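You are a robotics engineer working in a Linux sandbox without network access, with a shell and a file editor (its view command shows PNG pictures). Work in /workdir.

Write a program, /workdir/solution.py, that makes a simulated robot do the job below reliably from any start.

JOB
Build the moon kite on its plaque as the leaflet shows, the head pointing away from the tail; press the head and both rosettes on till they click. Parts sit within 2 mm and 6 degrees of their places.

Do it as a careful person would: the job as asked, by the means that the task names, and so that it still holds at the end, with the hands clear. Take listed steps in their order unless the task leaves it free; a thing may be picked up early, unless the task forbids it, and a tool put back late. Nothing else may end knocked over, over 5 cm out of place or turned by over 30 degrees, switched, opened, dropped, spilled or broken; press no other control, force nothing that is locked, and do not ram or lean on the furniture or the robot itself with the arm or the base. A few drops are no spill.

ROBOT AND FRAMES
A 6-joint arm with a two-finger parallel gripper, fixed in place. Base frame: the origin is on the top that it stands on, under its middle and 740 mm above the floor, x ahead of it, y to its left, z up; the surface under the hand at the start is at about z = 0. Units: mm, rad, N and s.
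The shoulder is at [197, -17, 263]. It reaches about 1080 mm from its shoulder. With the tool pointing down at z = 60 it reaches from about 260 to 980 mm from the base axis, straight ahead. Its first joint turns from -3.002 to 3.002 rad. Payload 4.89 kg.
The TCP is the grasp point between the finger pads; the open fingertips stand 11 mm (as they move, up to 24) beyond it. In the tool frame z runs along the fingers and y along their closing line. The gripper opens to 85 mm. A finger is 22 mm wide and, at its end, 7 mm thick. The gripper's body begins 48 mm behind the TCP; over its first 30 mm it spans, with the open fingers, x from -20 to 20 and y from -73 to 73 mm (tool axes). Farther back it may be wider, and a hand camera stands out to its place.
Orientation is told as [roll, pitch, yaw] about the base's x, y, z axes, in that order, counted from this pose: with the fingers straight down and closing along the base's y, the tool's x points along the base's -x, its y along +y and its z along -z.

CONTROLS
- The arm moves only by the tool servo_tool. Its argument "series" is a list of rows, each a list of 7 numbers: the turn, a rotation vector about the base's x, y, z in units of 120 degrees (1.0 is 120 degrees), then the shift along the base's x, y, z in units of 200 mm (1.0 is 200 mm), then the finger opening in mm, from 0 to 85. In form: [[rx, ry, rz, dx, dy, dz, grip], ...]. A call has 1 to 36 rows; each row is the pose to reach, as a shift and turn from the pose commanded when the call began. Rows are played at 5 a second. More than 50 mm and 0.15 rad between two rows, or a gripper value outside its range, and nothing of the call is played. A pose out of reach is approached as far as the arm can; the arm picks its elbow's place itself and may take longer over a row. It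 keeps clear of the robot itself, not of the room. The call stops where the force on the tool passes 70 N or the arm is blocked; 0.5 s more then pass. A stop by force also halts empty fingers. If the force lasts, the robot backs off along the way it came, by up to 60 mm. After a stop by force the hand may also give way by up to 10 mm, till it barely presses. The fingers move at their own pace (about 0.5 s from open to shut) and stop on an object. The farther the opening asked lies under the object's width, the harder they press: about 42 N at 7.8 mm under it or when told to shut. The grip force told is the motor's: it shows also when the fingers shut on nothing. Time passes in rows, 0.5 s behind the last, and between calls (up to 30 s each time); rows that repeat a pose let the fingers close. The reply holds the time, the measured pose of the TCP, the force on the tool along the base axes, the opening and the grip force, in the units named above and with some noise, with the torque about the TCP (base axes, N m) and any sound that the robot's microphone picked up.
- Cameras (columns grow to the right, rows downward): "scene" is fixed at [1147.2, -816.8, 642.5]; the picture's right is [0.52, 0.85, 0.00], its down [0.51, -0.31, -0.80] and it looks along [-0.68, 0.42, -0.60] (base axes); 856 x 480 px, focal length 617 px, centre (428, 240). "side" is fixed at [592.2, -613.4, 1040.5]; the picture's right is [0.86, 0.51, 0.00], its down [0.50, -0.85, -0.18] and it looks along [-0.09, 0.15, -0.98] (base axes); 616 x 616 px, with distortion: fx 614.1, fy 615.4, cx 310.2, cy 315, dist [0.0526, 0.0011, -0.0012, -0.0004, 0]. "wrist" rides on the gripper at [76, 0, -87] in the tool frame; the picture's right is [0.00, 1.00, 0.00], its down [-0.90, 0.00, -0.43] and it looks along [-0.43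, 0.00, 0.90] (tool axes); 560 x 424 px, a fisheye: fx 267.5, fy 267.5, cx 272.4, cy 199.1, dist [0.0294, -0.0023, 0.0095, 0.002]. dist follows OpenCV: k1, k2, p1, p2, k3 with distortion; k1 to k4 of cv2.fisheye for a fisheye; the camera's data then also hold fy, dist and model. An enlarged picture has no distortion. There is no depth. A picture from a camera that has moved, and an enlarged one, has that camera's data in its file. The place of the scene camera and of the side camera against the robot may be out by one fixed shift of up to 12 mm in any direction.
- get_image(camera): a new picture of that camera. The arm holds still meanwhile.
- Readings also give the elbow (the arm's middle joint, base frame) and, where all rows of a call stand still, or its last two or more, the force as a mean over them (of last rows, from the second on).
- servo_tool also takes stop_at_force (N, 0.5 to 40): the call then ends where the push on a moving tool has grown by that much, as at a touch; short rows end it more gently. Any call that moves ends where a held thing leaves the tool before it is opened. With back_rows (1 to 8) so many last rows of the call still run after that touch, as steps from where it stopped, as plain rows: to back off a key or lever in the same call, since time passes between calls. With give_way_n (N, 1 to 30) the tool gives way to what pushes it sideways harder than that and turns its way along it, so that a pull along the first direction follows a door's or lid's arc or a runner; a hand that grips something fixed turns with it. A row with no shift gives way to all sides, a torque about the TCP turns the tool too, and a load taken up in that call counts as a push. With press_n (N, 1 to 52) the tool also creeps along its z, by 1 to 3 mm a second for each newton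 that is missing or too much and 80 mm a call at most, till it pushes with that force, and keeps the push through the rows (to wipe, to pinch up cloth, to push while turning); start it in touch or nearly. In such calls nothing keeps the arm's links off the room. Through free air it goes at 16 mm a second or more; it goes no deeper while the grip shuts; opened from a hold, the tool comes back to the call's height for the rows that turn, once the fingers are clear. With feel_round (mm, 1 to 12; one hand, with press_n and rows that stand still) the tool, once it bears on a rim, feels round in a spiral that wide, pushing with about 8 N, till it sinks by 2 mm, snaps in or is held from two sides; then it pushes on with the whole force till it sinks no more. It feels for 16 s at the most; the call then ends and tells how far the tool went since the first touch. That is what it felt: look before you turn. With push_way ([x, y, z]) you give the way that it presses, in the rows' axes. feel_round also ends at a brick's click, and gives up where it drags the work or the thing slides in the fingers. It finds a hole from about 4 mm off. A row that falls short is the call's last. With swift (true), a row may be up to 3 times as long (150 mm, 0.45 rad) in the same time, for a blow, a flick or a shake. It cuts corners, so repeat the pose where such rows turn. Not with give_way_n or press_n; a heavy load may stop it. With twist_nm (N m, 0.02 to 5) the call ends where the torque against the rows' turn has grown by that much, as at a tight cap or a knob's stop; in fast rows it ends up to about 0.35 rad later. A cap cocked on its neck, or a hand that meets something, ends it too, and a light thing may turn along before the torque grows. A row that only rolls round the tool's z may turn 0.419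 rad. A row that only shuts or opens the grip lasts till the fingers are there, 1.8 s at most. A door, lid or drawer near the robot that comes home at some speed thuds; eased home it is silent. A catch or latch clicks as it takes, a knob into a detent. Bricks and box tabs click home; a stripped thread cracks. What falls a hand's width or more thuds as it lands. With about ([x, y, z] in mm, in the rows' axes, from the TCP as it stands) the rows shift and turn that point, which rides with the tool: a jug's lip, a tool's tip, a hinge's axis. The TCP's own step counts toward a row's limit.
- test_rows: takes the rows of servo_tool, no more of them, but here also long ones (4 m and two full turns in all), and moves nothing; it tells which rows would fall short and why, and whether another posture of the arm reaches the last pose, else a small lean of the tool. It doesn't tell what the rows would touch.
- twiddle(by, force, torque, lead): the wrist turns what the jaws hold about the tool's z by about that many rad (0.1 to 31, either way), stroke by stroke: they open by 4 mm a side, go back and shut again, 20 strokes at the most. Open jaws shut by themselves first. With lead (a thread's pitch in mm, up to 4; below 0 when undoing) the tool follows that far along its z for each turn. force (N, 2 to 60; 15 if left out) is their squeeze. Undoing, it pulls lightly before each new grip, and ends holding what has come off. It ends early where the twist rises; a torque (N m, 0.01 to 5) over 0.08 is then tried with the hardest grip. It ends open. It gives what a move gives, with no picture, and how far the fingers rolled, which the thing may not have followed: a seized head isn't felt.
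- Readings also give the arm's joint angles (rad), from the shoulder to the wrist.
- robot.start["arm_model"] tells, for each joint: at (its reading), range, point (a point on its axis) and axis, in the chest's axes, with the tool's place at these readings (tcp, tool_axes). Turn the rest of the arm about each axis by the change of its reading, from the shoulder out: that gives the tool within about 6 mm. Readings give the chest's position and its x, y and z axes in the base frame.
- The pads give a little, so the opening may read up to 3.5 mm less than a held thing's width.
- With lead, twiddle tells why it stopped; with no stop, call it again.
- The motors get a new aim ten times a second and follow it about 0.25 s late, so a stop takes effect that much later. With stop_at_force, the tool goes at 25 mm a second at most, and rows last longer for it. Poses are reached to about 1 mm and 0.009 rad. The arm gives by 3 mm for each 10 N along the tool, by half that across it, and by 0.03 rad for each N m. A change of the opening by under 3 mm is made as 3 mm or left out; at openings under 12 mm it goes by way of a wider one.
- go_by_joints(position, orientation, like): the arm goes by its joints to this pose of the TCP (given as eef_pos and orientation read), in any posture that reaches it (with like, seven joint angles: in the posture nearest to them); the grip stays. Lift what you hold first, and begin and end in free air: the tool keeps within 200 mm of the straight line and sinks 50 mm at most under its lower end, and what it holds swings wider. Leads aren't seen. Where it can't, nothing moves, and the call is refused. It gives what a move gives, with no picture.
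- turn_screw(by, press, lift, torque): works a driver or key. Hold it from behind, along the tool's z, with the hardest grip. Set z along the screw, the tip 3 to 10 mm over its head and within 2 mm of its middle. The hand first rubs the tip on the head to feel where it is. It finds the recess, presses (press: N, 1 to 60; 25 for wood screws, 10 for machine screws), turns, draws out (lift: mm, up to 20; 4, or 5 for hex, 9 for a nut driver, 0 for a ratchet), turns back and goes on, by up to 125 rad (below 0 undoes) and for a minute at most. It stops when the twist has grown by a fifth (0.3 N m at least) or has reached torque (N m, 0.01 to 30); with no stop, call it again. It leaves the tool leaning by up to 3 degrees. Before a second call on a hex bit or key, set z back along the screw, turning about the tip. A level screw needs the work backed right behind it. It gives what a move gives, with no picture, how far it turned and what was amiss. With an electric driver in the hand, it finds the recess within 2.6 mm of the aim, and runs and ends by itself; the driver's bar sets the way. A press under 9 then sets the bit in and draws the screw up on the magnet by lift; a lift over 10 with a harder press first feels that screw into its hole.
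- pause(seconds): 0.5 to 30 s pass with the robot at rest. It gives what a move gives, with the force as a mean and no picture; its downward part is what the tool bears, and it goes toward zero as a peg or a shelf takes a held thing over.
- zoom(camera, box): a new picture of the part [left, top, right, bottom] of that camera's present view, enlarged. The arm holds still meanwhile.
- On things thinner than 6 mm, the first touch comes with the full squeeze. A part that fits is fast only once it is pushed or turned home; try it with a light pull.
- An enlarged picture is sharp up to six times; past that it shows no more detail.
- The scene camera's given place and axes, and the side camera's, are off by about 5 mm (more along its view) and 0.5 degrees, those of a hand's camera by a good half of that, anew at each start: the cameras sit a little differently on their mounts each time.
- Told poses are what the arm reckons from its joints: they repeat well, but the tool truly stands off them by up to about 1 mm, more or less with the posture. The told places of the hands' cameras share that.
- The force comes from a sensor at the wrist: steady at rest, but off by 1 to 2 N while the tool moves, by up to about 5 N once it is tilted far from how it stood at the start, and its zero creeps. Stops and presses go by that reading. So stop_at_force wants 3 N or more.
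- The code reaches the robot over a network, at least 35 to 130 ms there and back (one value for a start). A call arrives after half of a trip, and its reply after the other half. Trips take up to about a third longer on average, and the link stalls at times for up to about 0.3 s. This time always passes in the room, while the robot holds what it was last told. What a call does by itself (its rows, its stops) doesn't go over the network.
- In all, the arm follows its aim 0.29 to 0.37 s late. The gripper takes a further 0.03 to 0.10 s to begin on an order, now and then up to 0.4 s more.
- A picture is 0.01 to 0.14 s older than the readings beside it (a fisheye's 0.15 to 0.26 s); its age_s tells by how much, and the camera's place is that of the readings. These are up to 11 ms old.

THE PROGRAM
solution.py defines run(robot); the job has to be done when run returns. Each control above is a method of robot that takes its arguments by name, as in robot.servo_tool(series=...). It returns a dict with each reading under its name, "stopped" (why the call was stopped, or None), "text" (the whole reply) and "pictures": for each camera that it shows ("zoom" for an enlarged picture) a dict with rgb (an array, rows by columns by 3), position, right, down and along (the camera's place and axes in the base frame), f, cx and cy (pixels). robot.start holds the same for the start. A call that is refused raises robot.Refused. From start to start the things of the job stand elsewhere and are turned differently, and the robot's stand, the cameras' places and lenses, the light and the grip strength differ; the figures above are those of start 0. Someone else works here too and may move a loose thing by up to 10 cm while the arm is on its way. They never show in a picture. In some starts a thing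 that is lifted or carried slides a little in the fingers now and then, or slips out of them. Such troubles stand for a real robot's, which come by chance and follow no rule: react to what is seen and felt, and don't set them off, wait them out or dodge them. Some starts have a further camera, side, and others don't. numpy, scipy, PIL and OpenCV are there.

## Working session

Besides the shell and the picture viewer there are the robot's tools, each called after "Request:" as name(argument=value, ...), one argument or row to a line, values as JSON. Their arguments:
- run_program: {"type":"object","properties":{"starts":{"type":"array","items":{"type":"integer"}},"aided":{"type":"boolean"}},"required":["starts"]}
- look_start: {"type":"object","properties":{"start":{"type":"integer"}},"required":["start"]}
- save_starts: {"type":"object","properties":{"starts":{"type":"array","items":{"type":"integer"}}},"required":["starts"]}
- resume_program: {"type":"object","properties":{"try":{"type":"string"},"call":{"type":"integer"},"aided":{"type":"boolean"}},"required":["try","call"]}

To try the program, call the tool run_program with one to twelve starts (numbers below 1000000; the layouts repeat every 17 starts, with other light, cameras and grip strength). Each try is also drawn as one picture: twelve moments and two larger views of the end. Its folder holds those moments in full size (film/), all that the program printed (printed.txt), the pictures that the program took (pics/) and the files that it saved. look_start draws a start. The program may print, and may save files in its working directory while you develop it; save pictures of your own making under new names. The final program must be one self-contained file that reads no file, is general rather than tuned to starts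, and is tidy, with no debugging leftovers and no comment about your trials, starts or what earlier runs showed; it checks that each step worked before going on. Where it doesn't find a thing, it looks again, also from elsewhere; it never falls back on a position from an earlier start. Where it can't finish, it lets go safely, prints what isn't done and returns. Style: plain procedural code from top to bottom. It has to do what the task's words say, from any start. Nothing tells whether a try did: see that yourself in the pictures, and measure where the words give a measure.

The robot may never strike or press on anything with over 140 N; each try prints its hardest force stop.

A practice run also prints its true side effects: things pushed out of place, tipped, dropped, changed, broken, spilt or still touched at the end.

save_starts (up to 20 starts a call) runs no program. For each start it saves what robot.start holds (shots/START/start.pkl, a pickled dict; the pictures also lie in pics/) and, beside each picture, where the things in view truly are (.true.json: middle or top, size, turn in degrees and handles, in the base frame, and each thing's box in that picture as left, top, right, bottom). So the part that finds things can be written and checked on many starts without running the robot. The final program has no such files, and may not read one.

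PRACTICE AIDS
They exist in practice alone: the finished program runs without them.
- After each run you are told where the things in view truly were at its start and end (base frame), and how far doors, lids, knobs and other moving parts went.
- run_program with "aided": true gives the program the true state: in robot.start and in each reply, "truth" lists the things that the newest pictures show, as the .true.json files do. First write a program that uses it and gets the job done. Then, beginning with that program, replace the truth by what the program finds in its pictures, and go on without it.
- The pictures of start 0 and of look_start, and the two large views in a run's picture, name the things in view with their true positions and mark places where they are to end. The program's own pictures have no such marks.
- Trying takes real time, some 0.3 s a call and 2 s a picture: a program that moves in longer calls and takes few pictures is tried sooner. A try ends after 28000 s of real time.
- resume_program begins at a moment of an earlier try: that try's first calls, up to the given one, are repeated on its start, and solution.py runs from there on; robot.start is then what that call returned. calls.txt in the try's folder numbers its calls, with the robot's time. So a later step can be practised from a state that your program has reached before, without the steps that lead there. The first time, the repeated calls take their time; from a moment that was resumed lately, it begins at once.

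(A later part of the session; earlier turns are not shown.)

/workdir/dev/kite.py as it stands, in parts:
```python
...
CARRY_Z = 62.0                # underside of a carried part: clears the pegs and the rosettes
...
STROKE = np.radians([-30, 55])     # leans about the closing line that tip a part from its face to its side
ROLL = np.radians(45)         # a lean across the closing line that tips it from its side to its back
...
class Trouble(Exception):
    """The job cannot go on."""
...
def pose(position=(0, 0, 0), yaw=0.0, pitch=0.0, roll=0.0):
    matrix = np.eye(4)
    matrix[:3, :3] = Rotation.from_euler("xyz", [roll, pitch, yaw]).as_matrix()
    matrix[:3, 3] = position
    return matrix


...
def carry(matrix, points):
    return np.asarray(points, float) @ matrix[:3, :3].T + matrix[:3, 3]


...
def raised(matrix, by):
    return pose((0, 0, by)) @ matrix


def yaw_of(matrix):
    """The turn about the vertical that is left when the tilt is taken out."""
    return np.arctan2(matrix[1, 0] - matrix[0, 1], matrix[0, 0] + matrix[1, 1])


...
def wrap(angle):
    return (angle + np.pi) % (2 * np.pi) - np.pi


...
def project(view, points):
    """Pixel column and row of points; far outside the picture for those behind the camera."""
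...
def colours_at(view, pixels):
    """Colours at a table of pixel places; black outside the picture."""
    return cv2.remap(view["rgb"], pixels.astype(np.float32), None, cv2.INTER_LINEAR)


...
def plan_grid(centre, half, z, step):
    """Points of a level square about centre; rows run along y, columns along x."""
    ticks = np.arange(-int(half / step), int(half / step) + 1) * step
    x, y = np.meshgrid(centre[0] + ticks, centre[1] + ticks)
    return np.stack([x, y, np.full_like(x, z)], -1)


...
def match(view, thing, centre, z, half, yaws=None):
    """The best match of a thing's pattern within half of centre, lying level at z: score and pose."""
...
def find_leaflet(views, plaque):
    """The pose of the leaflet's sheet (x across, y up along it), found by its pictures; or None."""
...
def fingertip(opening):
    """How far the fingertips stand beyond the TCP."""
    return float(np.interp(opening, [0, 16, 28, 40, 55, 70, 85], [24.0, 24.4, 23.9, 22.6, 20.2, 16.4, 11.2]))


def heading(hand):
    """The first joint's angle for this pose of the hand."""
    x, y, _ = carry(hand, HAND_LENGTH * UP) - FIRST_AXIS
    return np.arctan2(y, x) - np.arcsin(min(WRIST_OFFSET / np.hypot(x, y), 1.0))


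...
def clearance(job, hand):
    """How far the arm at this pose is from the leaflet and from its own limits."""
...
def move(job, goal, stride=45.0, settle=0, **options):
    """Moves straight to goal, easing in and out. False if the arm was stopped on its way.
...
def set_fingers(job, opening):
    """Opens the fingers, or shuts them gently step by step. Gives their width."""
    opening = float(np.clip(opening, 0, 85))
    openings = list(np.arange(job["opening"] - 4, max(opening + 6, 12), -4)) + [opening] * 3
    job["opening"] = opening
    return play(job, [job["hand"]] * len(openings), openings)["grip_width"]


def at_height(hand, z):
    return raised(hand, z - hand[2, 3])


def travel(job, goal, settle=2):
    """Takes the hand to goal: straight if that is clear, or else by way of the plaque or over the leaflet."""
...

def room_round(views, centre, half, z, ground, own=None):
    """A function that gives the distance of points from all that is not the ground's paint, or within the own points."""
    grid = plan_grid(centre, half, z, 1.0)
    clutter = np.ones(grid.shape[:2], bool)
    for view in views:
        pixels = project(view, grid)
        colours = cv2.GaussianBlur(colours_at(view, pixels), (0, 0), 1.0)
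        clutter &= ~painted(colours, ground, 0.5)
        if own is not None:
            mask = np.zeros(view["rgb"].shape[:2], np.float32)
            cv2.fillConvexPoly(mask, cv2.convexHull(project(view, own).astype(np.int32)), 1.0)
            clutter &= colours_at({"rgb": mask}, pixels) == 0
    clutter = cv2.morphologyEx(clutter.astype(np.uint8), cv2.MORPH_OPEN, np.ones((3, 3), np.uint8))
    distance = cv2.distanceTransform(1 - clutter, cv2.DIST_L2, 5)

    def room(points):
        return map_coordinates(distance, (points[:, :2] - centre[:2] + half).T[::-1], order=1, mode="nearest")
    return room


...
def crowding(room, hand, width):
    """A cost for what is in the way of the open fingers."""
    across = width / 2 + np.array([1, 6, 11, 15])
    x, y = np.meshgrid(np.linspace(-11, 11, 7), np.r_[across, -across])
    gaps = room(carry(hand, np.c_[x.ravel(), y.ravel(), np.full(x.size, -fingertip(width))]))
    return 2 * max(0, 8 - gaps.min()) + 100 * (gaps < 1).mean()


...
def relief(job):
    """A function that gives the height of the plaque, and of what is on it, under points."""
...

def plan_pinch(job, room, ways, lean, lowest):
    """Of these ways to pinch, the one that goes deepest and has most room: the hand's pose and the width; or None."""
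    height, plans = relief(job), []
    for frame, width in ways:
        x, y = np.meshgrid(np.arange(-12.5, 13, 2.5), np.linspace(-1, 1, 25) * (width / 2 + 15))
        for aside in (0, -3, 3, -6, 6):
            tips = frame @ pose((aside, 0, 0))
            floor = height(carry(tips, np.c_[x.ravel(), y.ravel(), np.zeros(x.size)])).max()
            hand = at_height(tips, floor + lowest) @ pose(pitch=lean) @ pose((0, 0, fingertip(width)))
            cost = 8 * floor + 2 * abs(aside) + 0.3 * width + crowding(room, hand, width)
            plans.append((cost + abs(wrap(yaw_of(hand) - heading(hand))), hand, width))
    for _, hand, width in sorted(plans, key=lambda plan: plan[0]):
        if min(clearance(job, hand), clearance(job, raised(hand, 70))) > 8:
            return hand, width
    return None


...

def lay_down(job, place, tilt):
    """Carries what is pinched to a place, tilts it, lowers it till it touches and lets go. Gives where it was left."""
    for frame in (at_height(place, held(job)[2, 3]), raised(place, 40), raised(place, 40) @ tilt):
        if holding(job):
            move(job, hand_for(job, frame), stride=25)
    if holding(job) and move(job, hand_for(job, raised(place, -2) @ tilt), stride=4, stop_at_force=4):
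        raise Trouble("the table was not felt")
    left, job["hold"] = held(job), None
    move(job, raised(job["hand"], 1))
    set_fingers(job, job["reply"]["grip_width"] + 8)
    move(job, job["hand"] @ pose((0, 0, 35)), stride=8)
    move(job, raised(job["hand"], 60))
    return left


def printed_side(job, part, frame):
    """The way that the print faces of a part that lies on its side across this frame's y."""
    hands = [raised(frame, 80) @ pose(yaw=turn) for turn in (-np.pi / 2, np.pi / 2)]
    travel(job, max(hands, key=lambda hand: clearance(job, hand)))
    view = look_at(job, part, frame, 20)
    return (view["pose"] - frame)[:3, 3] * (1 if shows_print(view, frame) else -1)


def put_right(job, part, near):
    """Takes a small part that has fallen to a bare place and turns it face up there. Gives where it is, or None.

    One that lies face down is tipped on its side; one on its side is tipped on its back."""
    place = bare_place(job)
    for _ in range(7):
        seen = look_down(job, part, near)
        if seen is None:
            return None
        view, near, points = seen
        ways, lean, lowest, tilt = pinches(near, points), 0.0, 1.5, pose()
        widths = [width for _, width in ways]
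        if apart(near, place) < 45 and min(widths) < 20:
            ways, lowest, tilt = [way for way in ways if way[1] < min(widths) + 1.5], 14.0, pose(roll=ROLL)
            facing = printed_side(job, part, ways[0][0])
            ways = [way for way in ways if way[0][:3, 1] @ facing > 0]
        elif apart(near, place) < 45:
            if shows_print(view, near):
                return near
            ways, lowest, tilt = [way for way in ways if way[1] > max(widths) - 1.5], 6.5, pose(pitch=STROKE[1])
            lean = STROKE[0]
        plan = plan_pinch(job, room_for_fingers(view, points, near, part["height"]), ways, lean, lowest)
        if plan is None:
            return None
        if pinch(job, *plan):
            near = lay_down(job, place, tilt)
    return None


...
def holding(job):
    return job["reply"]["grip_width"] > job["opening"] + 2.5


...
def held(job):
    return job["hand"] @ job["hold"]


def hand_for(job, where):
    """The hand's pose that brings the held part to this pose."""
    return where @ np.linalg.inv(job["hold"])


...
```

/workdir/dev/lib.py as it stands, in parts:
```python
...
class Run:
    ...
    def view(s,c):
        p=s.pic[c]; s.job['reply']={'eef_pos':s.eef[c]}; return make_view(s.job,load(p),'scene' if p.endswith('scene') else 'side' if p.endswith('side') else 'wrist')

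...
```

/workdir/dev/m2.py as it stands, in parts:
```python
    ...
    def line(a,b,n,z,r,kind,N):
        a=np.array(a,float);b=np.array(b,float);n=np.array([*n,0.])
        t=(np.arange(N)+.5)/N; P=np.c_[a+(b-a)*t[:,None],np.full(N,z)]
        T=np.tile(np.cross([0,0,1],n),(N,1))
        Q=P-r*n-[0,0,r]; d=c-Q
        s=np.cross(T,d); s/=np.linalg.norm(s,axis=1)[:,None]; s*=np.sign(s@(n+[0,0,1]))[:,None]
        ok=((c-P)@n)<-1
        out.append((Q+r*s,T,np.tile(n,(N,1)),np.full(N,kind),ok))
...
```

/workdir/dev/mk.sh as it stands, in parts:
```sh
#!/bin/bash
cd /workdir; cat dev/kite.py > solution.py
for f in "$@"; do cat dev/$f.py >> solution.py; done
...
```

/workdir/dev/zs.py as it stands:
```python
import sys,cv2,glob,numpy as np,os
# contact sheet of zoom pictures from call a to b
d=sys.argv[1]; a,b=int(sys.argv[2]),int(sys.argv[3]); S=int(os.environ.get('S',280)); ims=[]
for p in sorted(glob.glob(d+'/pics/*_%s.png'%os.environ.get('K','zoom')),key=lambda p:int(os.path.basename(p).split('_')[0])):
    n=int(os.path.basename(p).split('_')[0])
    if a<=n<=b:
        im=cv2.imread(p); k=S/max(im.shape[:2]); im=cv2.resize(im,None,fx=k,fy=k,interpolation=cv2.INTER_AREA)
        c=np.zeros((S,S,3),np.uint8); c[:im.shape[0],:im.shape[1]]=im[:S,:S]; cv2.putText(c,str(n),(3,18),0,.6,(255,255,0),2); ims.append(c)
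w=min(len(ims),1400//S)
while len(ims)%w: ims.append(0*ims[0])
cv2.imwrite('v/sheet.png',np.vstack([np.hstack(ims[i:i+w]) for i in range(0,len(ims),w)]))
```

Request:
run_program(
  starts=[112,113,114,115,116,117],
)

```text
start 112: the program ran to its end; ended at 1046 s after 685 calls; force stops 0; side effects: none; picture: runs/014_start112/film.png
truly, at the start (base frame, mm): kite plaque middle [562.0, -309.0, 26.0], turned -1.0 degrees; crescent tail middle [283.0, -312.0, 21.0], turned 5.0 degrees; kite wing middle [280.0, -416.0, 21.0], turned -2.0 degrees; humming bow middle [790.0, -437.0, 21.0], turned 2.0 degrees; waist piece middle [790.0, -367.0, 21.0], turned 92.0 degrees; rosette middle [540.0, -479.0, 7.0], turned 59.0 degrees; rosette middle [679.0, -569.0, 7.0], turned -1.0 degrees; kite head middle [740.0, -298.0, 7.0], turned 155.0 degrees; leaflet middle [518.0, -23.0, 133.0], turned -3.0 degrees
truly, at the end (base frame, mm): kite plaque middle [562.0, -309.0, 26.0], turned -1.0 degrees; crescent tail middle [560.0, -367.0, 33.0], turned -1.0 degrees; kite wing middle [563.0, -285.0, 33.0], turned -2.0 degrees; humming bow middle [564.0, -235.0, 33.0], turned -1.0 degrees; waist piece middle [561.0, -340.0, 39.0], turned 179.0 degrees; rosette middle [560.0, -389.0, 49.0], turned -7.0 degrees; rosette middle [562.0, -291.0, 49.0], turned 103.0 degrees; kite head middle [564.0, -216.0, 43.0], turned -2.0 degrees; leaflet middle [518.0, -23.0, 133.0], turned -3.0 degrees
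The kite is built.
n: fetch 15, put_on False 8, descents 8, survey 7, press_home 1, snaps 3, stops 18, leant 0, lost 0 {' snap'}
sg+g+g~g+g |r[ -0.06 -80.02]g |r[ -0.5 -113.83]g+g |r[ 61.47 -119.91]sRpppg |r[ -62.28 -100.08]sRpppg+g+g |h[124.78 15.92]sRppg |h[-39.67 -69.26]sRppg~sRpR?sRpp~pg+

start 113: the program ran to its end; ended at 218 s after 158 calls; force stops 0; side effects: none; picture: runs/014_start113/film.png
truly, at the start (base frame, mm): kite plaque middle [549.0, -331.0, 26.0], turned -2.0 degrees; crescent tail middle [277.0, -302.0, 21.0], turned 2.0 degrees; kite wing middle [267.0, -407.0, 21.0], turned 1.0 degrees; humming bow middle [790.0, -437.0, 21.0], turned 2.0 degrees; waist piece middle [790.0, -367.0, 21.0], turned 92.0 degrees; rosette middle [751.0, -297.0, 7.0], turned -8.0 degrees; rosette middle [702.0, -526.0, 7.0], turned -176.0 degrees; kite head middle [919.0, -400.0, 7.0], turned 110.0 degrees; leaflet middle [476.0, -42.0, 133.0], turned 7.0 degrees
truly, at the end (base frame, mm): kite plaque middle [549.0, -331.0, 26.0], turned -2.0 degrees; crescent tail middle [547.0, -389.0, 33.0], turned -1.0 degrees; kite wing middle [550.0, -307.0, 33.0], turned -2.0 degrees; humming bow middle [790.0, -437.0, 21.0], turned 2.0 degrees; waist piece middle [548.0, -362.0, 39.0], turned 178.0 degrees; rosette middle [681.0, -333.0, 7.0], turned -13.0 degrees; rosette middle [616.0, -480.0, 12.0], turned 85.0 degrees; kite head middle [919.0, -400.0, 7.0], turned 110.0 degrees; leaflet middle [476.0, -42.0, 133.0], turned 7.0 degrees
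Stopped: no bare place was found on the table. Not on the kite: rosette, rosette, bow, head
n: fetch 6, put_on False 2, descents 3, survey 2, press_home 0, snaps 0, stops 5, leant 0, lost 0 set()
sg+g+g+g |r[110.79 -15.09]XXg |r[ 69.1 -128.45]sXXR

start 114: the program ran to its end; ended at 452 s after 311 calls; force stops 0; side effects: none; picture: runs/014_start114/film.png
truly, at the start (base frame, mm): kite plaque middle [496.0, -322.0, 26.0], turned -84.0 degrees; crescent tail middle [236.0, -288.0, 21.0], turned -3.0 degrees; kite wing middle [230.0, -416.0, 21.0], turned -2.0 degrees; humming bow middle [740.0, -437.0, 21.0], turned 2.0 degrees; waist piece middle [740.0, -367.0, 21.0], turned 92.0 degrees; rosette middle [885.0, -251.0, 7.0], turned 178.0 degrees; rosette middle [803.0, -512.0, 7.0], turned 160.0 degrees; kite head middle [743.0, -499.0, 7.0], turned -95.0 degrees; leaflet middle [502.0, -32.0, 133.0], turned -4.0 degrees
truly, at the end (base frame, mm): kite plaque middle [496.0, -322.0, 26.0], turned -84.0 degrees; crescent tail middle [437.0, -328.0, 33.0], turned -84.0 degrees; kite wing middle [520.0, -320.0, 33.0], turned -84.0 degrees; humming bow middle [740.0, -437.0, 21.0], turned 2.0 degrees; waist piece middle [465.0, -325.0, 39.0], turned 96.0 degrees; rosette middle [416.0, -331.0, 49.0], turned 178.0 degrees; rosette middle [486.0, -361.0, 32.0], turned 14.0 degrees; kite head middle [743.0, -499.0, 7.0], turned -95.0 degrees; leaflet middle [502.0, -32.0, 133.0], turned -4.0 degrees
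Stopped: no bare place was found on the table. Not on the kite: rosette, bow, head
n: fetch 7, put_on False 2, descents 4, survey 4, press_home 0, snaps 1, stops 7, leant 0, lost 0 {' snap'}
sg+g+g+g |r[91.59 72.73]g |r[ 6.71 -69.46]g+sR~xx~xx~x~xxsR~xx~xxxx~xsR

start 115: the program ran to its end; ended at 222 s after 158 calls; force stops 0; side effects: none; picture: runs/014_start115/film.png
truly, at the start (base frame, mm): kite plaque middle [526.0, -325.0, 26.0], turned 0.0 degrees; crescent tail middle [280.0, -299.0, 21.0], turned 4.0 degrees; kite wing middle [280.0, -416.0, 21.0], turned -2.0 degrees; humming bow middle [790.0, -437.0, 21.0], turned 2.0 degrees; waist piece middle [790.0, -367.0, 21.0], turned 92.0 degrees; rosette middle [500.0, -535.0, 7.0], turned 109.0 degrees; rosette middle [859.0, -310.0, 7.0], turned -32.0 degrees; kite head middle [716.0, -527.0, 7.0], turned 166.0 degrees; leaflet middle [500.0, -24.0, 133.0], turned 0.0 degrees
truly, at the end (base frame, mm): kite plaque middle [526.0, -325.0, 26.0], turned 0.0 degrees; crescent tail middle [527.0, -383.0, 33.0], turned 0.0 degrees; kite wing middle [526.0, -301.0, 33.0], turned 0.0 degrees; humming bow middle [790.0, -437.0, 21.0], turned 2.0 degrees; waist piece middle [526.0, -356.0, 39.0], turned -180.0 degrees; rosette middle [526.0, -405.0, 49.0], turned 120.0 degrees; rosette middle [714.0, -395.0, 7.0], turned 54.0 degrees; kite head middle [716.0, -527.0, 7.0], turned 166.0 degrees; leaflet middle [500.0, -24.0, 133.0], turned 0.0 degrees
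Stopped: no bare place was found on the table. Not on the kite: rosette, bow, head
n: fetch 8, put_on False 3, descents 4, survey 2, press_home 0, snaps 1, stops 1, leant 0, lost 0 {' snap'}
sg+g+g~g+g |r[154.39 -37.43]g |r[ -0.01 -79.97]g+sR

start 116: the program ran to its end; ended at 285 s after 199 calls; force stops 0; side effects: none; picture: runs/014_start116/film.png
truly, at the start (base frame, mm): kite plaque middle [539.0, -337.0, 26.0], turned -2.0 degrees; crescent tail middle [281.0, -312.0, 21.0], turned 7.0 degrees; kite wing middle [280.0, -416.0, 21.0], turned -2.0 degrees; humming bow middle [790.0, -437.0, 21.0], turned 2.0 degrees; waist piece middle [791.0, -360.0, 21.0], turned 92.0 degrees; rosette middle [736.0, -308.0, 7.0], turned 87.0 degrees; rosette middle [727.0, -225.0, 7.0], turned -167.0 degrees; kite head middle [777.0, -235.0, 7.0], turned -10.0 degrees
truly, at the end (base frame, mm): kite plaque middle [539.0, -337.0, 26.0], turned -2.0 degrees; crescent tail middle [538.0, -396.0, 33.0], turned -2.0 degrees; kite wing middle [541.0, -314.0, 33.0], turned -2.0 degrees; humming bow middle [790.0, -437.0, 21.0], turned 2.0 degrees; waist piece middle [539.0, -369.0, 39.0], turned 178.0 degrees; rosette middle [442.0, -516.0, 12.0], turned 102.0 degrees; rosette middle [537.0, -417.0, 49.0], turned -169.0 degrees; kite head middle [777.0, -235.0, 7.0], turned -10.0 degrees
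Stopped: no bare place was found on the table. Not on the kite: rosette, bow, head
n: fetch 7, put_on False 2, descents 4, survey 3, press_home 0, snaps 1, stops 3, leant 0, lost 0 {' snap'}
sg+g+g+g |r[ 9.75 -74.29]g |r[ -0.05 -80.1 ]g+sRppsR

start 117: the program ran to its end; ended at 206 s after 148 calls; force stops 0; side effects: none; picture: runs/014_start117/film.png
truly, at the start (base frame, mm): kite plaque middle [543.0, -308.0, 26.0], turned 4.0 degrees; crescent tail middle [287.0, -296.0, 21.0], turned 1.0 degrees; kite wing middle [280.0, -416.0, 21.0], turned -2.0 degrees; humming bow middle [790.0, -437.0, 21.0], turned 2.0 degrees; waist piece middle [790.0, -367.0, 21.0], turned 92.0 degrees; rosette middle [870.0, -275.0, 7.0], turned -14.0 degrees; rosette middle [752.0, -275.0, 7.0], turned -144.0 degrees; kite head middle [655.0, -539.0, 7.0], turned 112.0 degrees
truly, at the end (base frame, mm): kite plaque middle [543.0, -308.0, 26.0], turned 4.0 degrees; crescent tail middle [547.0, -366.0, 33.0], turned 4.0 degrees; kite wing middle [542.0, -284.0, 33.0], turned 4.0 degrees; humming bow middle [790.0, -437.0, 21.0], turned 2.0 degrees; waist piece middle [545.0, -339.0, 39.0], turned 4.0 degrees; rosette middle [548.0, -387.0, 49.0], turned -15.0 degrees; rosette middle [672.0, -323.0, 12.0], turned -93.0 degrees; kite head middle [655.0, -539.0, 7.0], turned 112.0 degrees; leaflet middle [496.0, -18.0, 133.0], turned 0.0 degrees
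Stopped: no bare place was found on the table. Not on the kite: rosette, bow, head
n: fetch 7, put_on False 2, descents 4, survey 2, press_home 0, snaps 1, stops 1, leant 0, lost 0 {' snap'}
sg+g+g+g |r[ 94.77 -36.32]g |r[ 11.8 -76.84]g+sR
```

```bash
cd /workdir && cat > dev/t20.py <<'EOF'
from lib import *
ims=[]
for d in sys.argv[1:]:
    r=Run(d); i=max(k for k,l in enumerate(r.L) if l.startswith('> survey'))
    cs=[int(re.match(r'\s+c(\d+)',l)[1]) for l in r.L[i:i+14] if 'get_image' in l and 'wrist' in l][:3]
    vs=[r.view(c) for c in cs]; room=room_round(vs,r.plaque[:2,3],400,0,'grey')
    g=plan_grid(r.plaque[:2,3],400,0,2); R=room(g.reshape(-1,3)).reshape(g.shape[:2])
    im=np.clip(np.max([colours_at(v,project(v,g)) for v in vs],0)[...,::-1]*170,0,255).astype(np.uint8)
    im[R<.5]=im[R<.5]*[1,.3,1]; im[(R>98)&(R<102)]=(0,255,0); im[(R>59)&(R<61)]=(0,160,255); ims.append(im[::-1])
cv2.imwrite('v/sheet.png',np.hstack(ims))
EOF
python3 dev/t20.py runs/014_start11[3457]; cp v/sheet.png v/a.png; grep -nE "^< (put_right|look_down|shows_print|plan_pinch|pinch|bare_place)|STOP|zoom" runs/014_start114/log.txt | sed -n '/bare_place/,$p' | head -32 | cut -c1-200; echo; sed -n '/DROP/,$p' runs/014_start115/log.txt | grep -E "^[<>] (fetch|examine|sightings)|fit#" | tail -22 | cut -c1-200
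```

```text
383:< bare_place (476.11 -502.90 0.00 | 0.00 0.00 27.71) cpu 0.4
388:  c152 zoom {'camera': 'wrist', 'box': [215, 33, 326, 131]}
389:< look_down ['..', '(470.56 -363.65 34.00 | 0.00 0.00 0.00)', '..'] cpu 0.1
391:< plan_pinch ['(470.45 -364.02 61.58 | 0.00 0.00 -102.00)', 23.7] cpu 0.0
396:  c156 servo_tool 7  t225 [469.8, -364.1, 65.4] [0.001, -0.003, -1.777] F [1.2, 0.4, 5.2] STOP stopped in row 7: the held thing left the tool; the commande g 11.2 3.7 
399:< pinch False cpu 0.0
404:  c162 zoom {'camera': 'wrist', 'box': [216, 33, 327, 131]}
405:< look_down ['..', '(471.62 -363.49 34.00 | 0.00 0.00 0.00)', '..'] cpu 0.1
407:< plan_pinch ['(470.63 -366.65 61.55 | 0.00 0.00 -108.00)', 24.3] cpu 0.0
415:< pinch False cpu 0.0
420:  c172 zoom {'camera': 'wrist', 'box': [215, 33, 326, 131]}
421:< look_down ['..', '(472.70 -363.70 34.00 | 0.00 0.00 0.00)', '..'] cpu 0.1
423:< plan_pinch ['(472.57 -363.98 61.57 | 0.00 0.00 -102.00)', 23.82] cpu 0.0
428:  c176 servo_tool 7  t253 [472.1, -364.9, 67.1] [-0.007, -0.007, -1.78] F [0.1, 0.0, 1.6] STOP stopped in row 7: the held thing left the tool; the commande g 9.3 0.1 
431:< pinch False cpu 0.0
436:  c182 zoom {'camera': 'wrist', 'box': [216, 33, 327, 131]}
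437:< look_down ['..', '(472.68 -362.47 34.00 | 0.00 0.00 0.00)', '..'] cpu 0.1
439:< plan_pinch ['(471.74 -365.36 61.56 | 0.00 0.00 -108.00)', 24.08] cpu 0.0
447:< pinch False cpu 0.0
452:  c192 zoom {'camera': 'wrist', 'box': [216, 33, 327, 131]}
453:< look_down ['..', '(471.99 -361.80 34.00 | 0.00 0.00 0.00)', '..'] cpu 0.1
455:< plan_pinch ['(471.21 -365.20 61.58 | 0.00 0.00 -102.00)', 23.7] cpu 0.0
460:  c196 servo_tool 7  t281 [470.6, -365.8, 66.0] [-0.005, -0.007, -1.78] F [0.1, 0.1, 2.2] STOP stopped in row 7: the held thing left the tool; the commande g 9.6 0.7 
463:< pinch False cpu 0.0
468:  c202 zoom {'camera': 'wrist', 'box': [215, 33, 327, 131]}
469:< look_down ['..', '(471.41 -361.09 34.00 | 0.00 0.00 0.00)', '..'] cpu 0.1
471:< plan_pinch ['(470.78 -364.51 61.58 | 0.00 0.00 -102.00)', 23.72] cpu 0.0
476:  c206 servo_tool 7  t295 [472.3, -366.3, 67.1] [0.012, -0.002, -1.78] F [0.4, 0.0, 1.0] STOP stopped in row 7: the held thing left the tool; the commande g 9.9 0.5 
479:< pinch False cpu 0.0
484:  c212 zoom {'camera': 'wrist', 'box': [215, 33, 326, 130]}
485:< look_down ['..', '(480.37 -362.15 34.00 | 0.00 0.00 0.00)', '..'] cpu 0.1
487:< plan_pinch ['(480.42 -362.59 61.56 | 0.00 0.00 -96.00)', 24.15] cpu 0.0

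< examine ['(524.74 -477.23 13.06 | 0.00 0.00 -0.01)', [[0, 0, 4.19, 24], 0.0]] cpu 0.2
< fetch (524.74 -477.23 13.06 | 0.00 0.00 -0.01) cpu 0.3
  fit#39 plaque (525.81 -324.73 -0.76 | -0.05 0.08 0.41) share 0.33 d [ 0.19  0.11 -0.76 -0.05  0.08  0.01] f268
  fit#40 rosette (526.35 -405.59 68.65 | 0.01 0.00 -0.39) share 0.78 d [-0.07 -0.35 -0.    0.04 -0.03 -0.45] f1689
  fit#41 rosette (526.28 -404.78 56.59 | -0.03 -0.04 0.48) share 0.78 d [0.01 0.02 0.04 0.02 0.   0.88] f1689
  fit#42 plaque (525.67 -324.49 -0.68 | -0.06 -0.01 0.43) share 0.20 d [-0.13  0.25 -0.68 -0.06 -0.01  0.02] f268
  fit#43 rosette (526.31 -404.25 55.77 | -0.06 0.07 0.21) share 0.97 d [ 0.05  0.17  0.38 -0.    0.08 -0.22] f2089
> fetch rosette (0, 18, 56)
> sightings rosette (0, 18, 56)
< sightings [] cpu 0.1
> sightings rosette (0, 18, 56)
< sightings ['(712.88 -392.70 14.00 | 0.00 0.00 0.00)'] cpu 0.2
> examine rosette (0, 18, 56)
  fit#44 rosette (712.67 -393.87 17.00 | -2.72 -4.48 0.26) share 0.68 d [-0.26  0.47  3.   -2.71 -4.48  0.16] f874
  fit#45 rosette (712.67 -393.87 17.00 | -2.72 -4.48 0.26) share 0.68 d [-0.26  0.47  3.   -2.71 -4.48  0.16] f874
  fit#46 rosette (712.48 -393.75 17.55 | -2.78 -4.55 0.29) share 0.70 d [  7.37  -4.19 -14.45  -2.76  -4.56   0.18] f874
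  fit#47 rosette (712.37 -393.69 17.91 | -2.83 -4.53 0.21) share 0.68 d [ 13.11  -5.62 -26.09  -2.82  -4.54   0.1 ] f874
  fit#48 rosette (710.82 -392.70 21.76 | -0.58 1.65 0.10) share 0.61 d [-2.46  0.89  7.76 -0.58  1.65  0.11] f356
  fit#49 rosette (710.82 -392.70 21.76 | -0.58 1.65 0.10) share 0.61 d [-2.46  0.89  7.76 -0.58  1.65  0.11] f356
  fit#50 rosette (710.61 -392.58 22.32 | 0.28 1.70 0.07) share 0.61 d [ 5.97 -2.45 -9.68  0.28  1.7   0.06] f356
  fit#51 rosette (710.41 -392.46 22.84 | 0.86 1.90 0.14) share 0.61 d [ 11.12  -4.79 -21.16   0.86   1.9    0.13] f356
< examine None cpu 0.3
```

View /workdir/v/a.png

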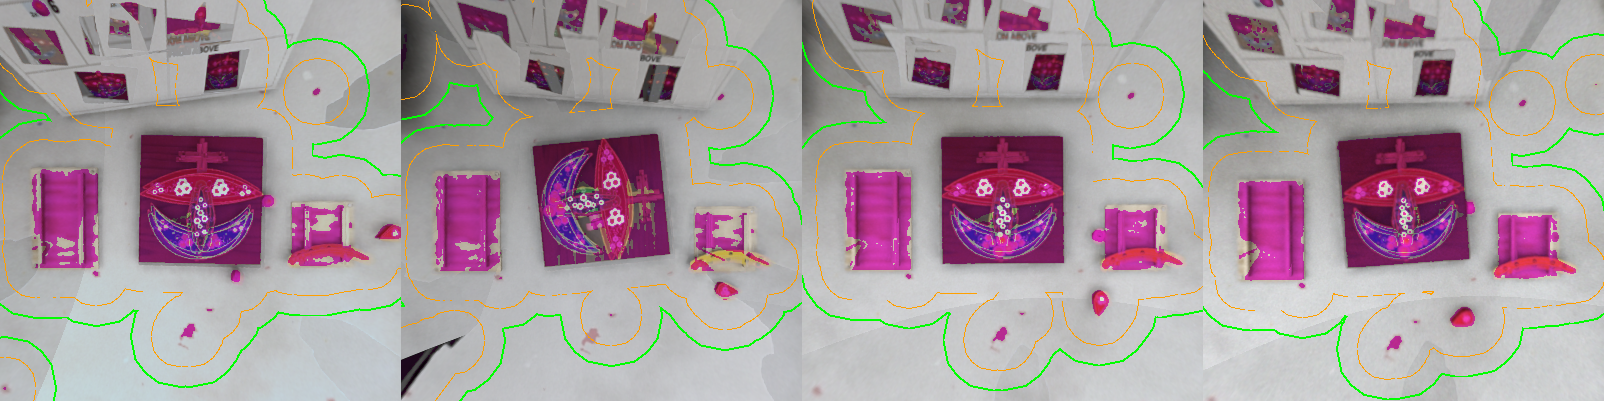

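```bash
cd /workdir && ls runs/014_start114/pics | grep zoom.png | tr '\n' ' '; S=460 python3 dev/zs.py runs/014_start114 170 270; python3 - <<'EOF'
import cv2
im=cv2.imread('/workdir/v/sheet.png'); print(im.shape); cv2.imwrite('/workdir/v/sheet.png',im[:920])
EOF
```

```text
014_zoom.png 016_zoom.png 019_zoom.png 021_zoom.png 024_zoom.png 038_zoom.png 042_zoom.png 049_zoom.png 051_zoom.png 054_zoom.png 068_zoom.png 071_zoom.png 078_zoom.png 081_zoom.png 083_zoom.png 094_zoom.png 098_zoom.png 104_zoom.png 107_zoom.png 109_zoom.png 121_zoom.png 122_zoom.png 125_zoom.png 137_zoom.png 138_zoom.png 141_zoom.png 143_zoom.png 152_zoom.png 155_zoom.png 163_zoom.png 174_zoom.png 175_zoom.png 179_zoom.png 191_zoom.png 202_zoom.png 213_zoom.png 224_zoom.png 235_zoom.png 245_zoom.png 263_zoom.png 264_zoom.png 268_zoom.png 279_zoom.png 290_zoom.png 300_zoom.png 311_zoom.png 322_zoom.png 332_zoom.png 349_zoom.png 350_zoom.png (1840, 1380, 3)
```

View /workdir/v/sheet.png

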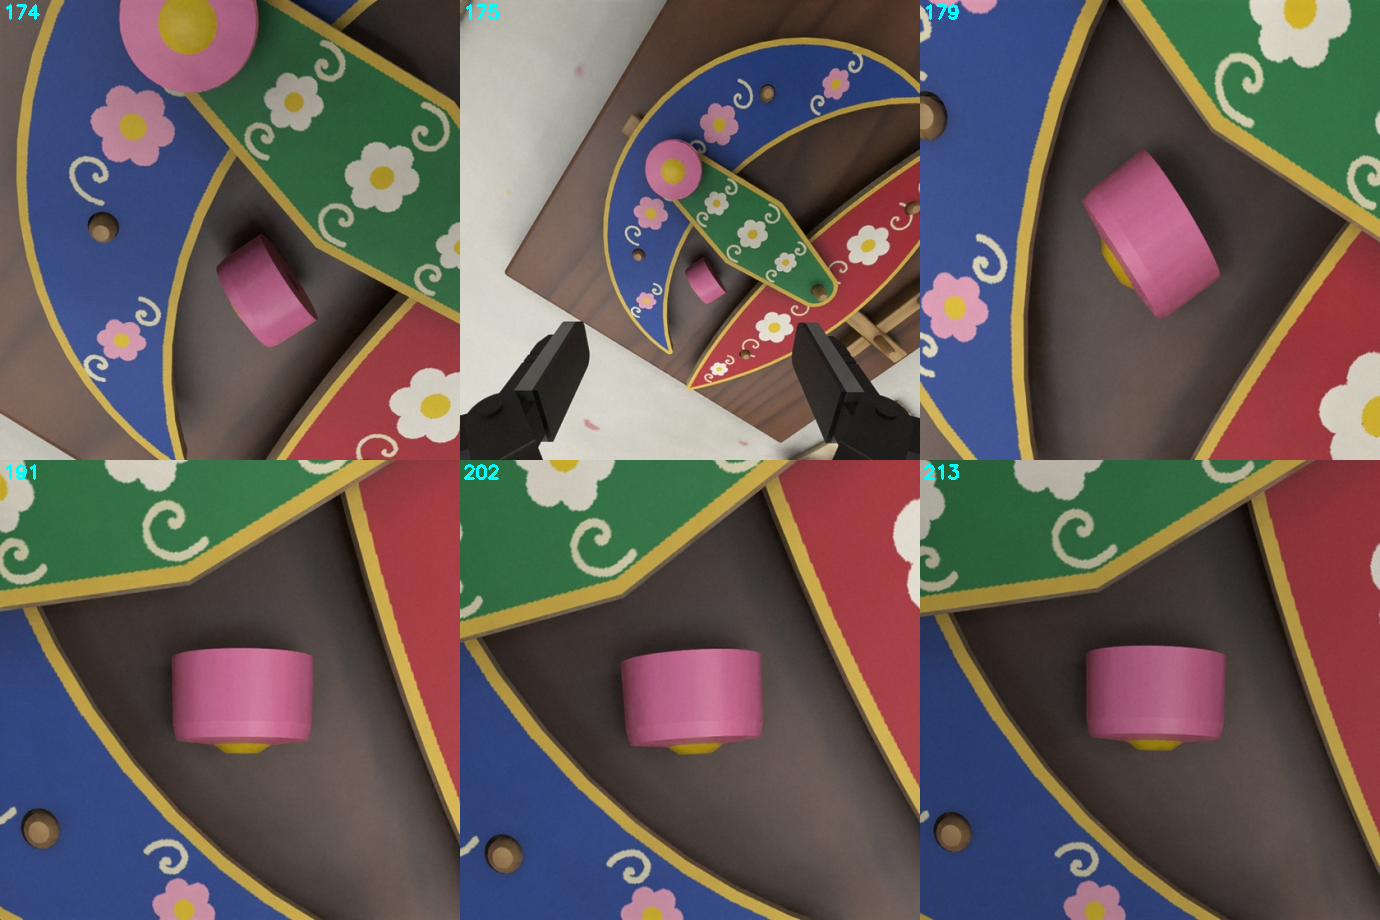

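```bash
cd /workdir && python3 - <<'EOF'
s=open('dev/kite.py').read()
old=s[s.index('def plan_pinch(job'):s.index('def lay_down(job')]
new='''def plan_pinch(job, room, ways, lean, lowest, missed):
    """Of these ways to pinch, the one that goes deepest, has most room and is unlike the missed ones.

    Gives the hand's pose, the width and the opening; or None."""
    height, plans = relief(job), []
    for (frame, width), aside, gap in itertools.product(ways, (0, -3, 3, -6, 6), (6, 2.5)):
        tips = frame @ pose((aside, 0, 0))
        x, y = np.meshgrid(np.linspace(-12, 12, 11), np.linspace(-1, 1, 25) * (width / 2 + gap + 8))
        floor = height(carry(tips, np.c_[x.ravel(), y.ravel(), np.zeros(x.size)])).max()
        hand = at_height(tips, floor + lowest) @ pose(pitch=lean) @ pose((0, 0, fingertip(width)))
        cost = 8 * floor + 2 * abs(aside) - 4 * gap + 0.3 * width + crowding(room, hand, width)
        cost += sum(100 for other in missed if abs(np.sin(yaw_of(hand) - yaw_of(other))) < 0.4)
        plans.append((cost + abs(wrap(yaw_of(hand) - heading(hand))), hand, width, width + 2 * gap))
    for _, hand, width, opening in sorted(plans, key=lambda plan: plan[0]):
        if min(clearance(job, hand), clearance(job, raised(hand, 70))) > 8:
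            return hand, width, opening
    return None


def pinch(job, hand, width, opening):
    """Pinches what lies between the fingers at this pose, or as deep as they get, and lifts it. False if they missed."""
    job["opening"] = opening
    travel(job, raised(hand, 60))
    move(job, hand @ pose((0, 0, 25)), settle=2)
    if not move(job, hand, stride=4, stop_at_force=4):
        move(job, raised(job["hand"], 2))
    if abs(set_fingers(job, min(width, 24) - 14) - width) < 8 and holding(job):
        job["hold"] = pose((0, 0, -fingertip(width)))
    else:
        set_fingers(job, opening)
    move(job, at_height(job["hand"], CARRY_Z + 45), stride=15)
    return job["hold"] is not None


def bare_place(job):
    """A place on the bare table beside the plaque, turned so that the hand can lean over it."""
    room = room_round(job["survey"][:3], job["plaque"][:2, 3], 400, 0, "grey", speck=9)
    points = plan_grid(job["plaque"][:2, 3], 260, 0, 20).reshape(-1, 3)
    points = points[room(points) > 60]
    costs = np.linalg.norm(points - job["plaque"][:3, 3], axis=1) / 4 - np.minimum(room(points), 100)
    for point, turn in itertools.product(points[np.argsort(costs)], (0, -0.8, 0.8, -1.57, 1.57)):
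        place = pose(point, heading(pose(point)) + turn)
        tilts = [pose(), pose(pitch=STROKE[1]), pose(roll=ROLL)]
        if all(clearance(job, place @ tilt @ pose((0, 0, 40))) > 40 for tilt in tilts):
            return place
    raise Trouble("no bare place was found on the table")


'''
s=s.replace(old,new)
s=s.replace('import cv2\n','import itertools\n\nimport cv2\n',1)
s=s.replace('def room_round(views, centre, half, z, ground, own=None):','def room_round(views, centre, half, z, ground, own=None, speck=3):')
s=s.replace('cv2.MORPH_OPEN, np.ones((3, 3), np.uint8))','cv2.MORPH_OPEN, np.ones((speck, speck), np.uint8))')
s=s.replace('''    place = bare_place(job)
    for _ in range(7):''','''    place, missed = bare_place(job), []
    for _ in range(7):''')
s=s.replace('''ways, lean, lowest)
        if plan is None:
            return None
        if pinch(job, *plan):
            near = lay_down(job, place, tilt)
''','''ways, lean, lowest, missed)
        if plan is None:
            return None
        if pinch(job, *plan):
            near, missed = lay_down(job, place, tilt), []
        else:
            missed.append(plan[0])
''')
open('dev/kite.py','w').write(s)
EOF
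cat > dev/t21.py <<'EOF'
from lib import *
import time
ims=[]
for d in sorted(glob.glob('runs/012_start*'))+sorted(glob.glob('runs/014_start*'))[:5]:
    r=Run(d); i=min(k for k,l in enumerate(r.L) if l.startswith('> survey'))
    cs=[int(re.match(r'\s+c(\d+)',l)[1]) for l in r.L[i:i+14] if 'get_image' in l and 'wrist' in l][:3]
    vs=[r.view(c) for c in cs]; job=dict(r.job,survey=vs,margin=0,leaflet=find_leaflet(vs,r.plaque))
    t=time.time(); p=bare_place(job); t=time.time()-t
    g=plan_grid(r.plaque[:2,3],420,0,3)
    im=np.clip(np.max([colours_at(v,project(v,g)) for v in vs],0)[...,::-1]*170,0,255).astype(np.uint8)
    c=(p[:2,3]-r.plaque[:2,3])/3+140; cv2.circle(im,tuple(int(a) for a in c),30,(0,0,255),1); cv2.line(im,tuple(int(a) for a in c),tuple(int(a) for a in c+60*p[:2,0]),(0,0,255),2)
    ims.append(im[::-1]); print(d[-3:],p[:2,3].round(),'%.1f'%t,end='; ')
ims+=[0*ims[0]]*3
cv2.imwrite('v/sheet.png',np.vstack([np.hstack(ims[i:i+5]) for i in range(0,20,5)]))
EOF
python3 dev/t21.py
```

```text
Traceback (most recent call last):
  File "/workdir/dev/t21.py", line 8, in <module>
    t=time.time(); p=bare_place(job); t=time.time()-t
                     ~~~~~~~~~~^^^^^
  File "/workdir/dev/kite.py", line 1061, in bare_place
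    raise Trouble("no bare place was found on the table")
kite.Trouble: no bare place was found on the table
```

View /workdir/v/sheet.png

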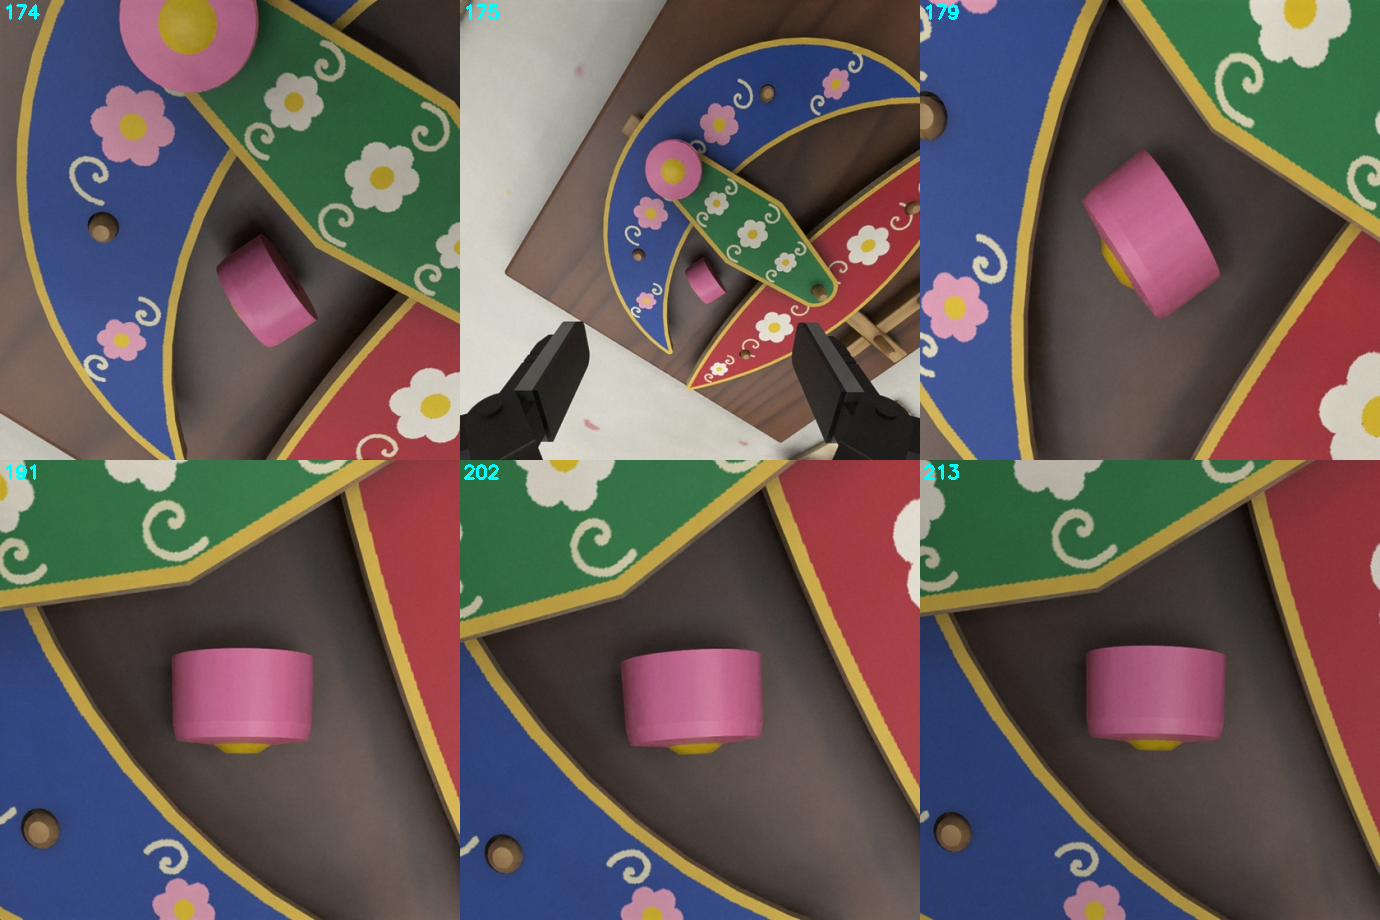

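```bash
cd /workdir && python3 - <<'EOF'
s=open('dev/kite.py').read()
s=s.replace('''    points = points[room(points) > 60]
''','''    points = points[room(points) > 60]
    if job["leaflet"] is not None:
        points = points[carry(np.linalg.inv(job["leaflet"]), points)[:, 2] > 120]
''')
s=s.replace("@ pose((0, 0, 40))) > 40 for tilt in tilts)","@ pose((0, 0, 40))) > 12 for tilt in tilts)")
open('dev/kite.py','w').write(s)
EOF
sed -i "s/'%.1f'%t,end/'%.1f'%t,round(clearance(job,raised(p,40))),end/" dev/t21.py; python3 dev/t21.py
```

```text
100 [ 463. -528.] 0.3 13; 101 [ 406. -459.] 0.2 85; 102 [ 383. -581.] 0.2 86; 103 [ 419. -433.] 0.2 134; 104 [ 409. -584.] 0.3 123; Traceback (most recent call last):
  File "/workdir/dev/t21.py", line 8, in <module>
    t=time.time(); p=bare_place(job); t=time.time()-t
                     ~~~~~~~~~~^^^^^
  File "/workdir/dev/kite.py", line 1063, in bare_place
    raise Trouble("no bare place was found on the table")
kite.Trouble: no bare place was found on the table
```

View /workdir/v/sheet.png

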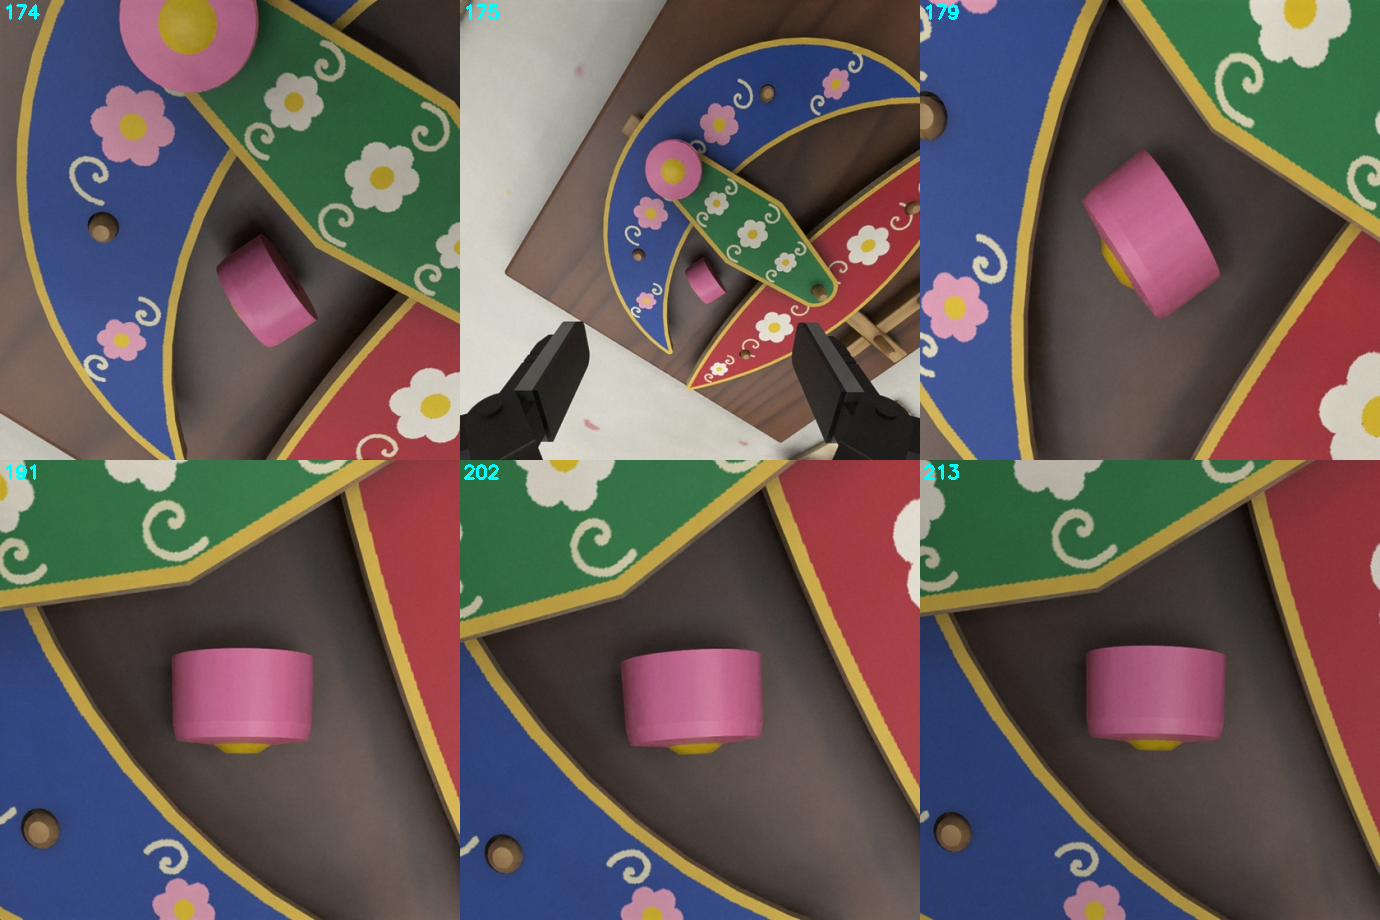

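```bash
cd /workdir && python3 - <<'EOF'
s=open('dev/kite.py').read()
old=s[s.index('def bare_place(job'):s.index('def printed_side(')]
new='''def way_to_lean(job, place, tilt):
    """How the hand is best turned to be tilted over a place: the arm's clearance and the turned frame."""
    frames = [pose(place[:3, 3], heading(place) + turn) for turn in np.radians([0, -45, 45, -90, 90, -135, 135])]
    gaps = [min(60, *(clearance(job, frame @ each @ pose((0, 0, 40))) for each in (pose(), tilt))) for frame in frames]
    return max(gaps), frames[np.argmax(gaps)]


def bare_place(job):
    """A place on the bare table beside the plaque where the hand has room to lean."""
    room = room_round(job["survey"][:3], job["plaque"][:2, 3], 400, 0, "grey", speck=9)
    points = plan_grid(job["plaque"][:2, 3], 280, 0, 20).reshape(-1, 3)
    points = points[room(points) > 60]
    if job["leaflet"] is not None:
        points = points[carry(np.linalg.inv(job["leaflet"]), points)[:, 2] > 120]
    costs = np.linalg.norm(points - job["plaque"][:3, 3], axis=1) / 4 - np.minimum(room(points), 100)
    for gap, point in itertools.product((25, 10), points[np.argsort(costs)]):
        if all(way_to_lean(job, pose(point), tilt)[0] > gap for tilt in (pose(pitch=STROKE[1]), pose(roll=ROLL))):
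            return pose(point)
    raise Trouble("no bare place was found on the table")


def lay_down(job, place, tilt):
    """Carries what is pinched to a place, tilts it, lowers it till it touches and lets go. Gives where it was left."""
    place = way_to_lean(job, place, tilt)[1]
    for frame in (at_height(place, held(job)[2, 3]), raised(place, 40), raised(place, 40) @ tilt):
        if holding(job):
            move(job, hand_for(job, frame), stride=25)
    if holding(job) and move(job, hand_for(job, raised(place, -2) @ tilt), stride=4, stop_at_force=4):
        raise Trouble("the table was not felt")
    left, job["hold"] = held(job), None
    move(job, raised(job["hand"], 1))
    set_fingers(job, job["reply"]["grip_width"] + 8)
    move(job, job["hand"] @ pose((0, 0, 35)), stride=8)
    move(job, raised(job["hand"], 60))
    return left


'''
s=s.replace(old,new)
open('dev/kite.py','w').write(s)
t=open('dev/t21.py').read()
t=t.replace("cv2.line(im,tuple(int(a) for a in c),tuple(int(a) for a in c+60*p[:2,0]),(0,0,255),2)","[cv2.line(im,tuple(int(a) for a in c),tuple(int(a) for a in c+70*(way_to_lean(job,p,T)[1]@T)[:2,2]),k,2) for T,k in ((pose(pitch=STROKE[1]),(0,0,255)),(pose(roll=ROLL),(255,0,0)))]")
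open('dev/t21.py','w').write(t)
EOF
rm v/sheet.png; python3 dev/t21.py
```

```text
100 [ 423. -548.] 0.5 10; 101 [ 406. -459.] 0.2 85; 102 [ 383. -581.] 0.2 86; 103 [ 419. -433.] 0.2 134; 104 [ 409. -584.] 0.3 123; 105 [ 379. -463.] 0.5 27; 106 [ 342. -555.] 0.3 86; 107 [ 600. -539.] 0.2 43; 108 [ 629. -609.] 0.2 86; 109 [ 645. -496.] 0.2 153; 110 [ 588. -479.] 0.6 15; 111 [ 409. -470.] 0.2 61; 112 [ 421. -529.] 0.2 37; 113 [ 829. -231.] 0.3 67; 114 [ 295. -563.] 0.3 26; 115 [ 726. -265.] 0.2 64; 116 [ 460. -537.] 0.3 28; 
```

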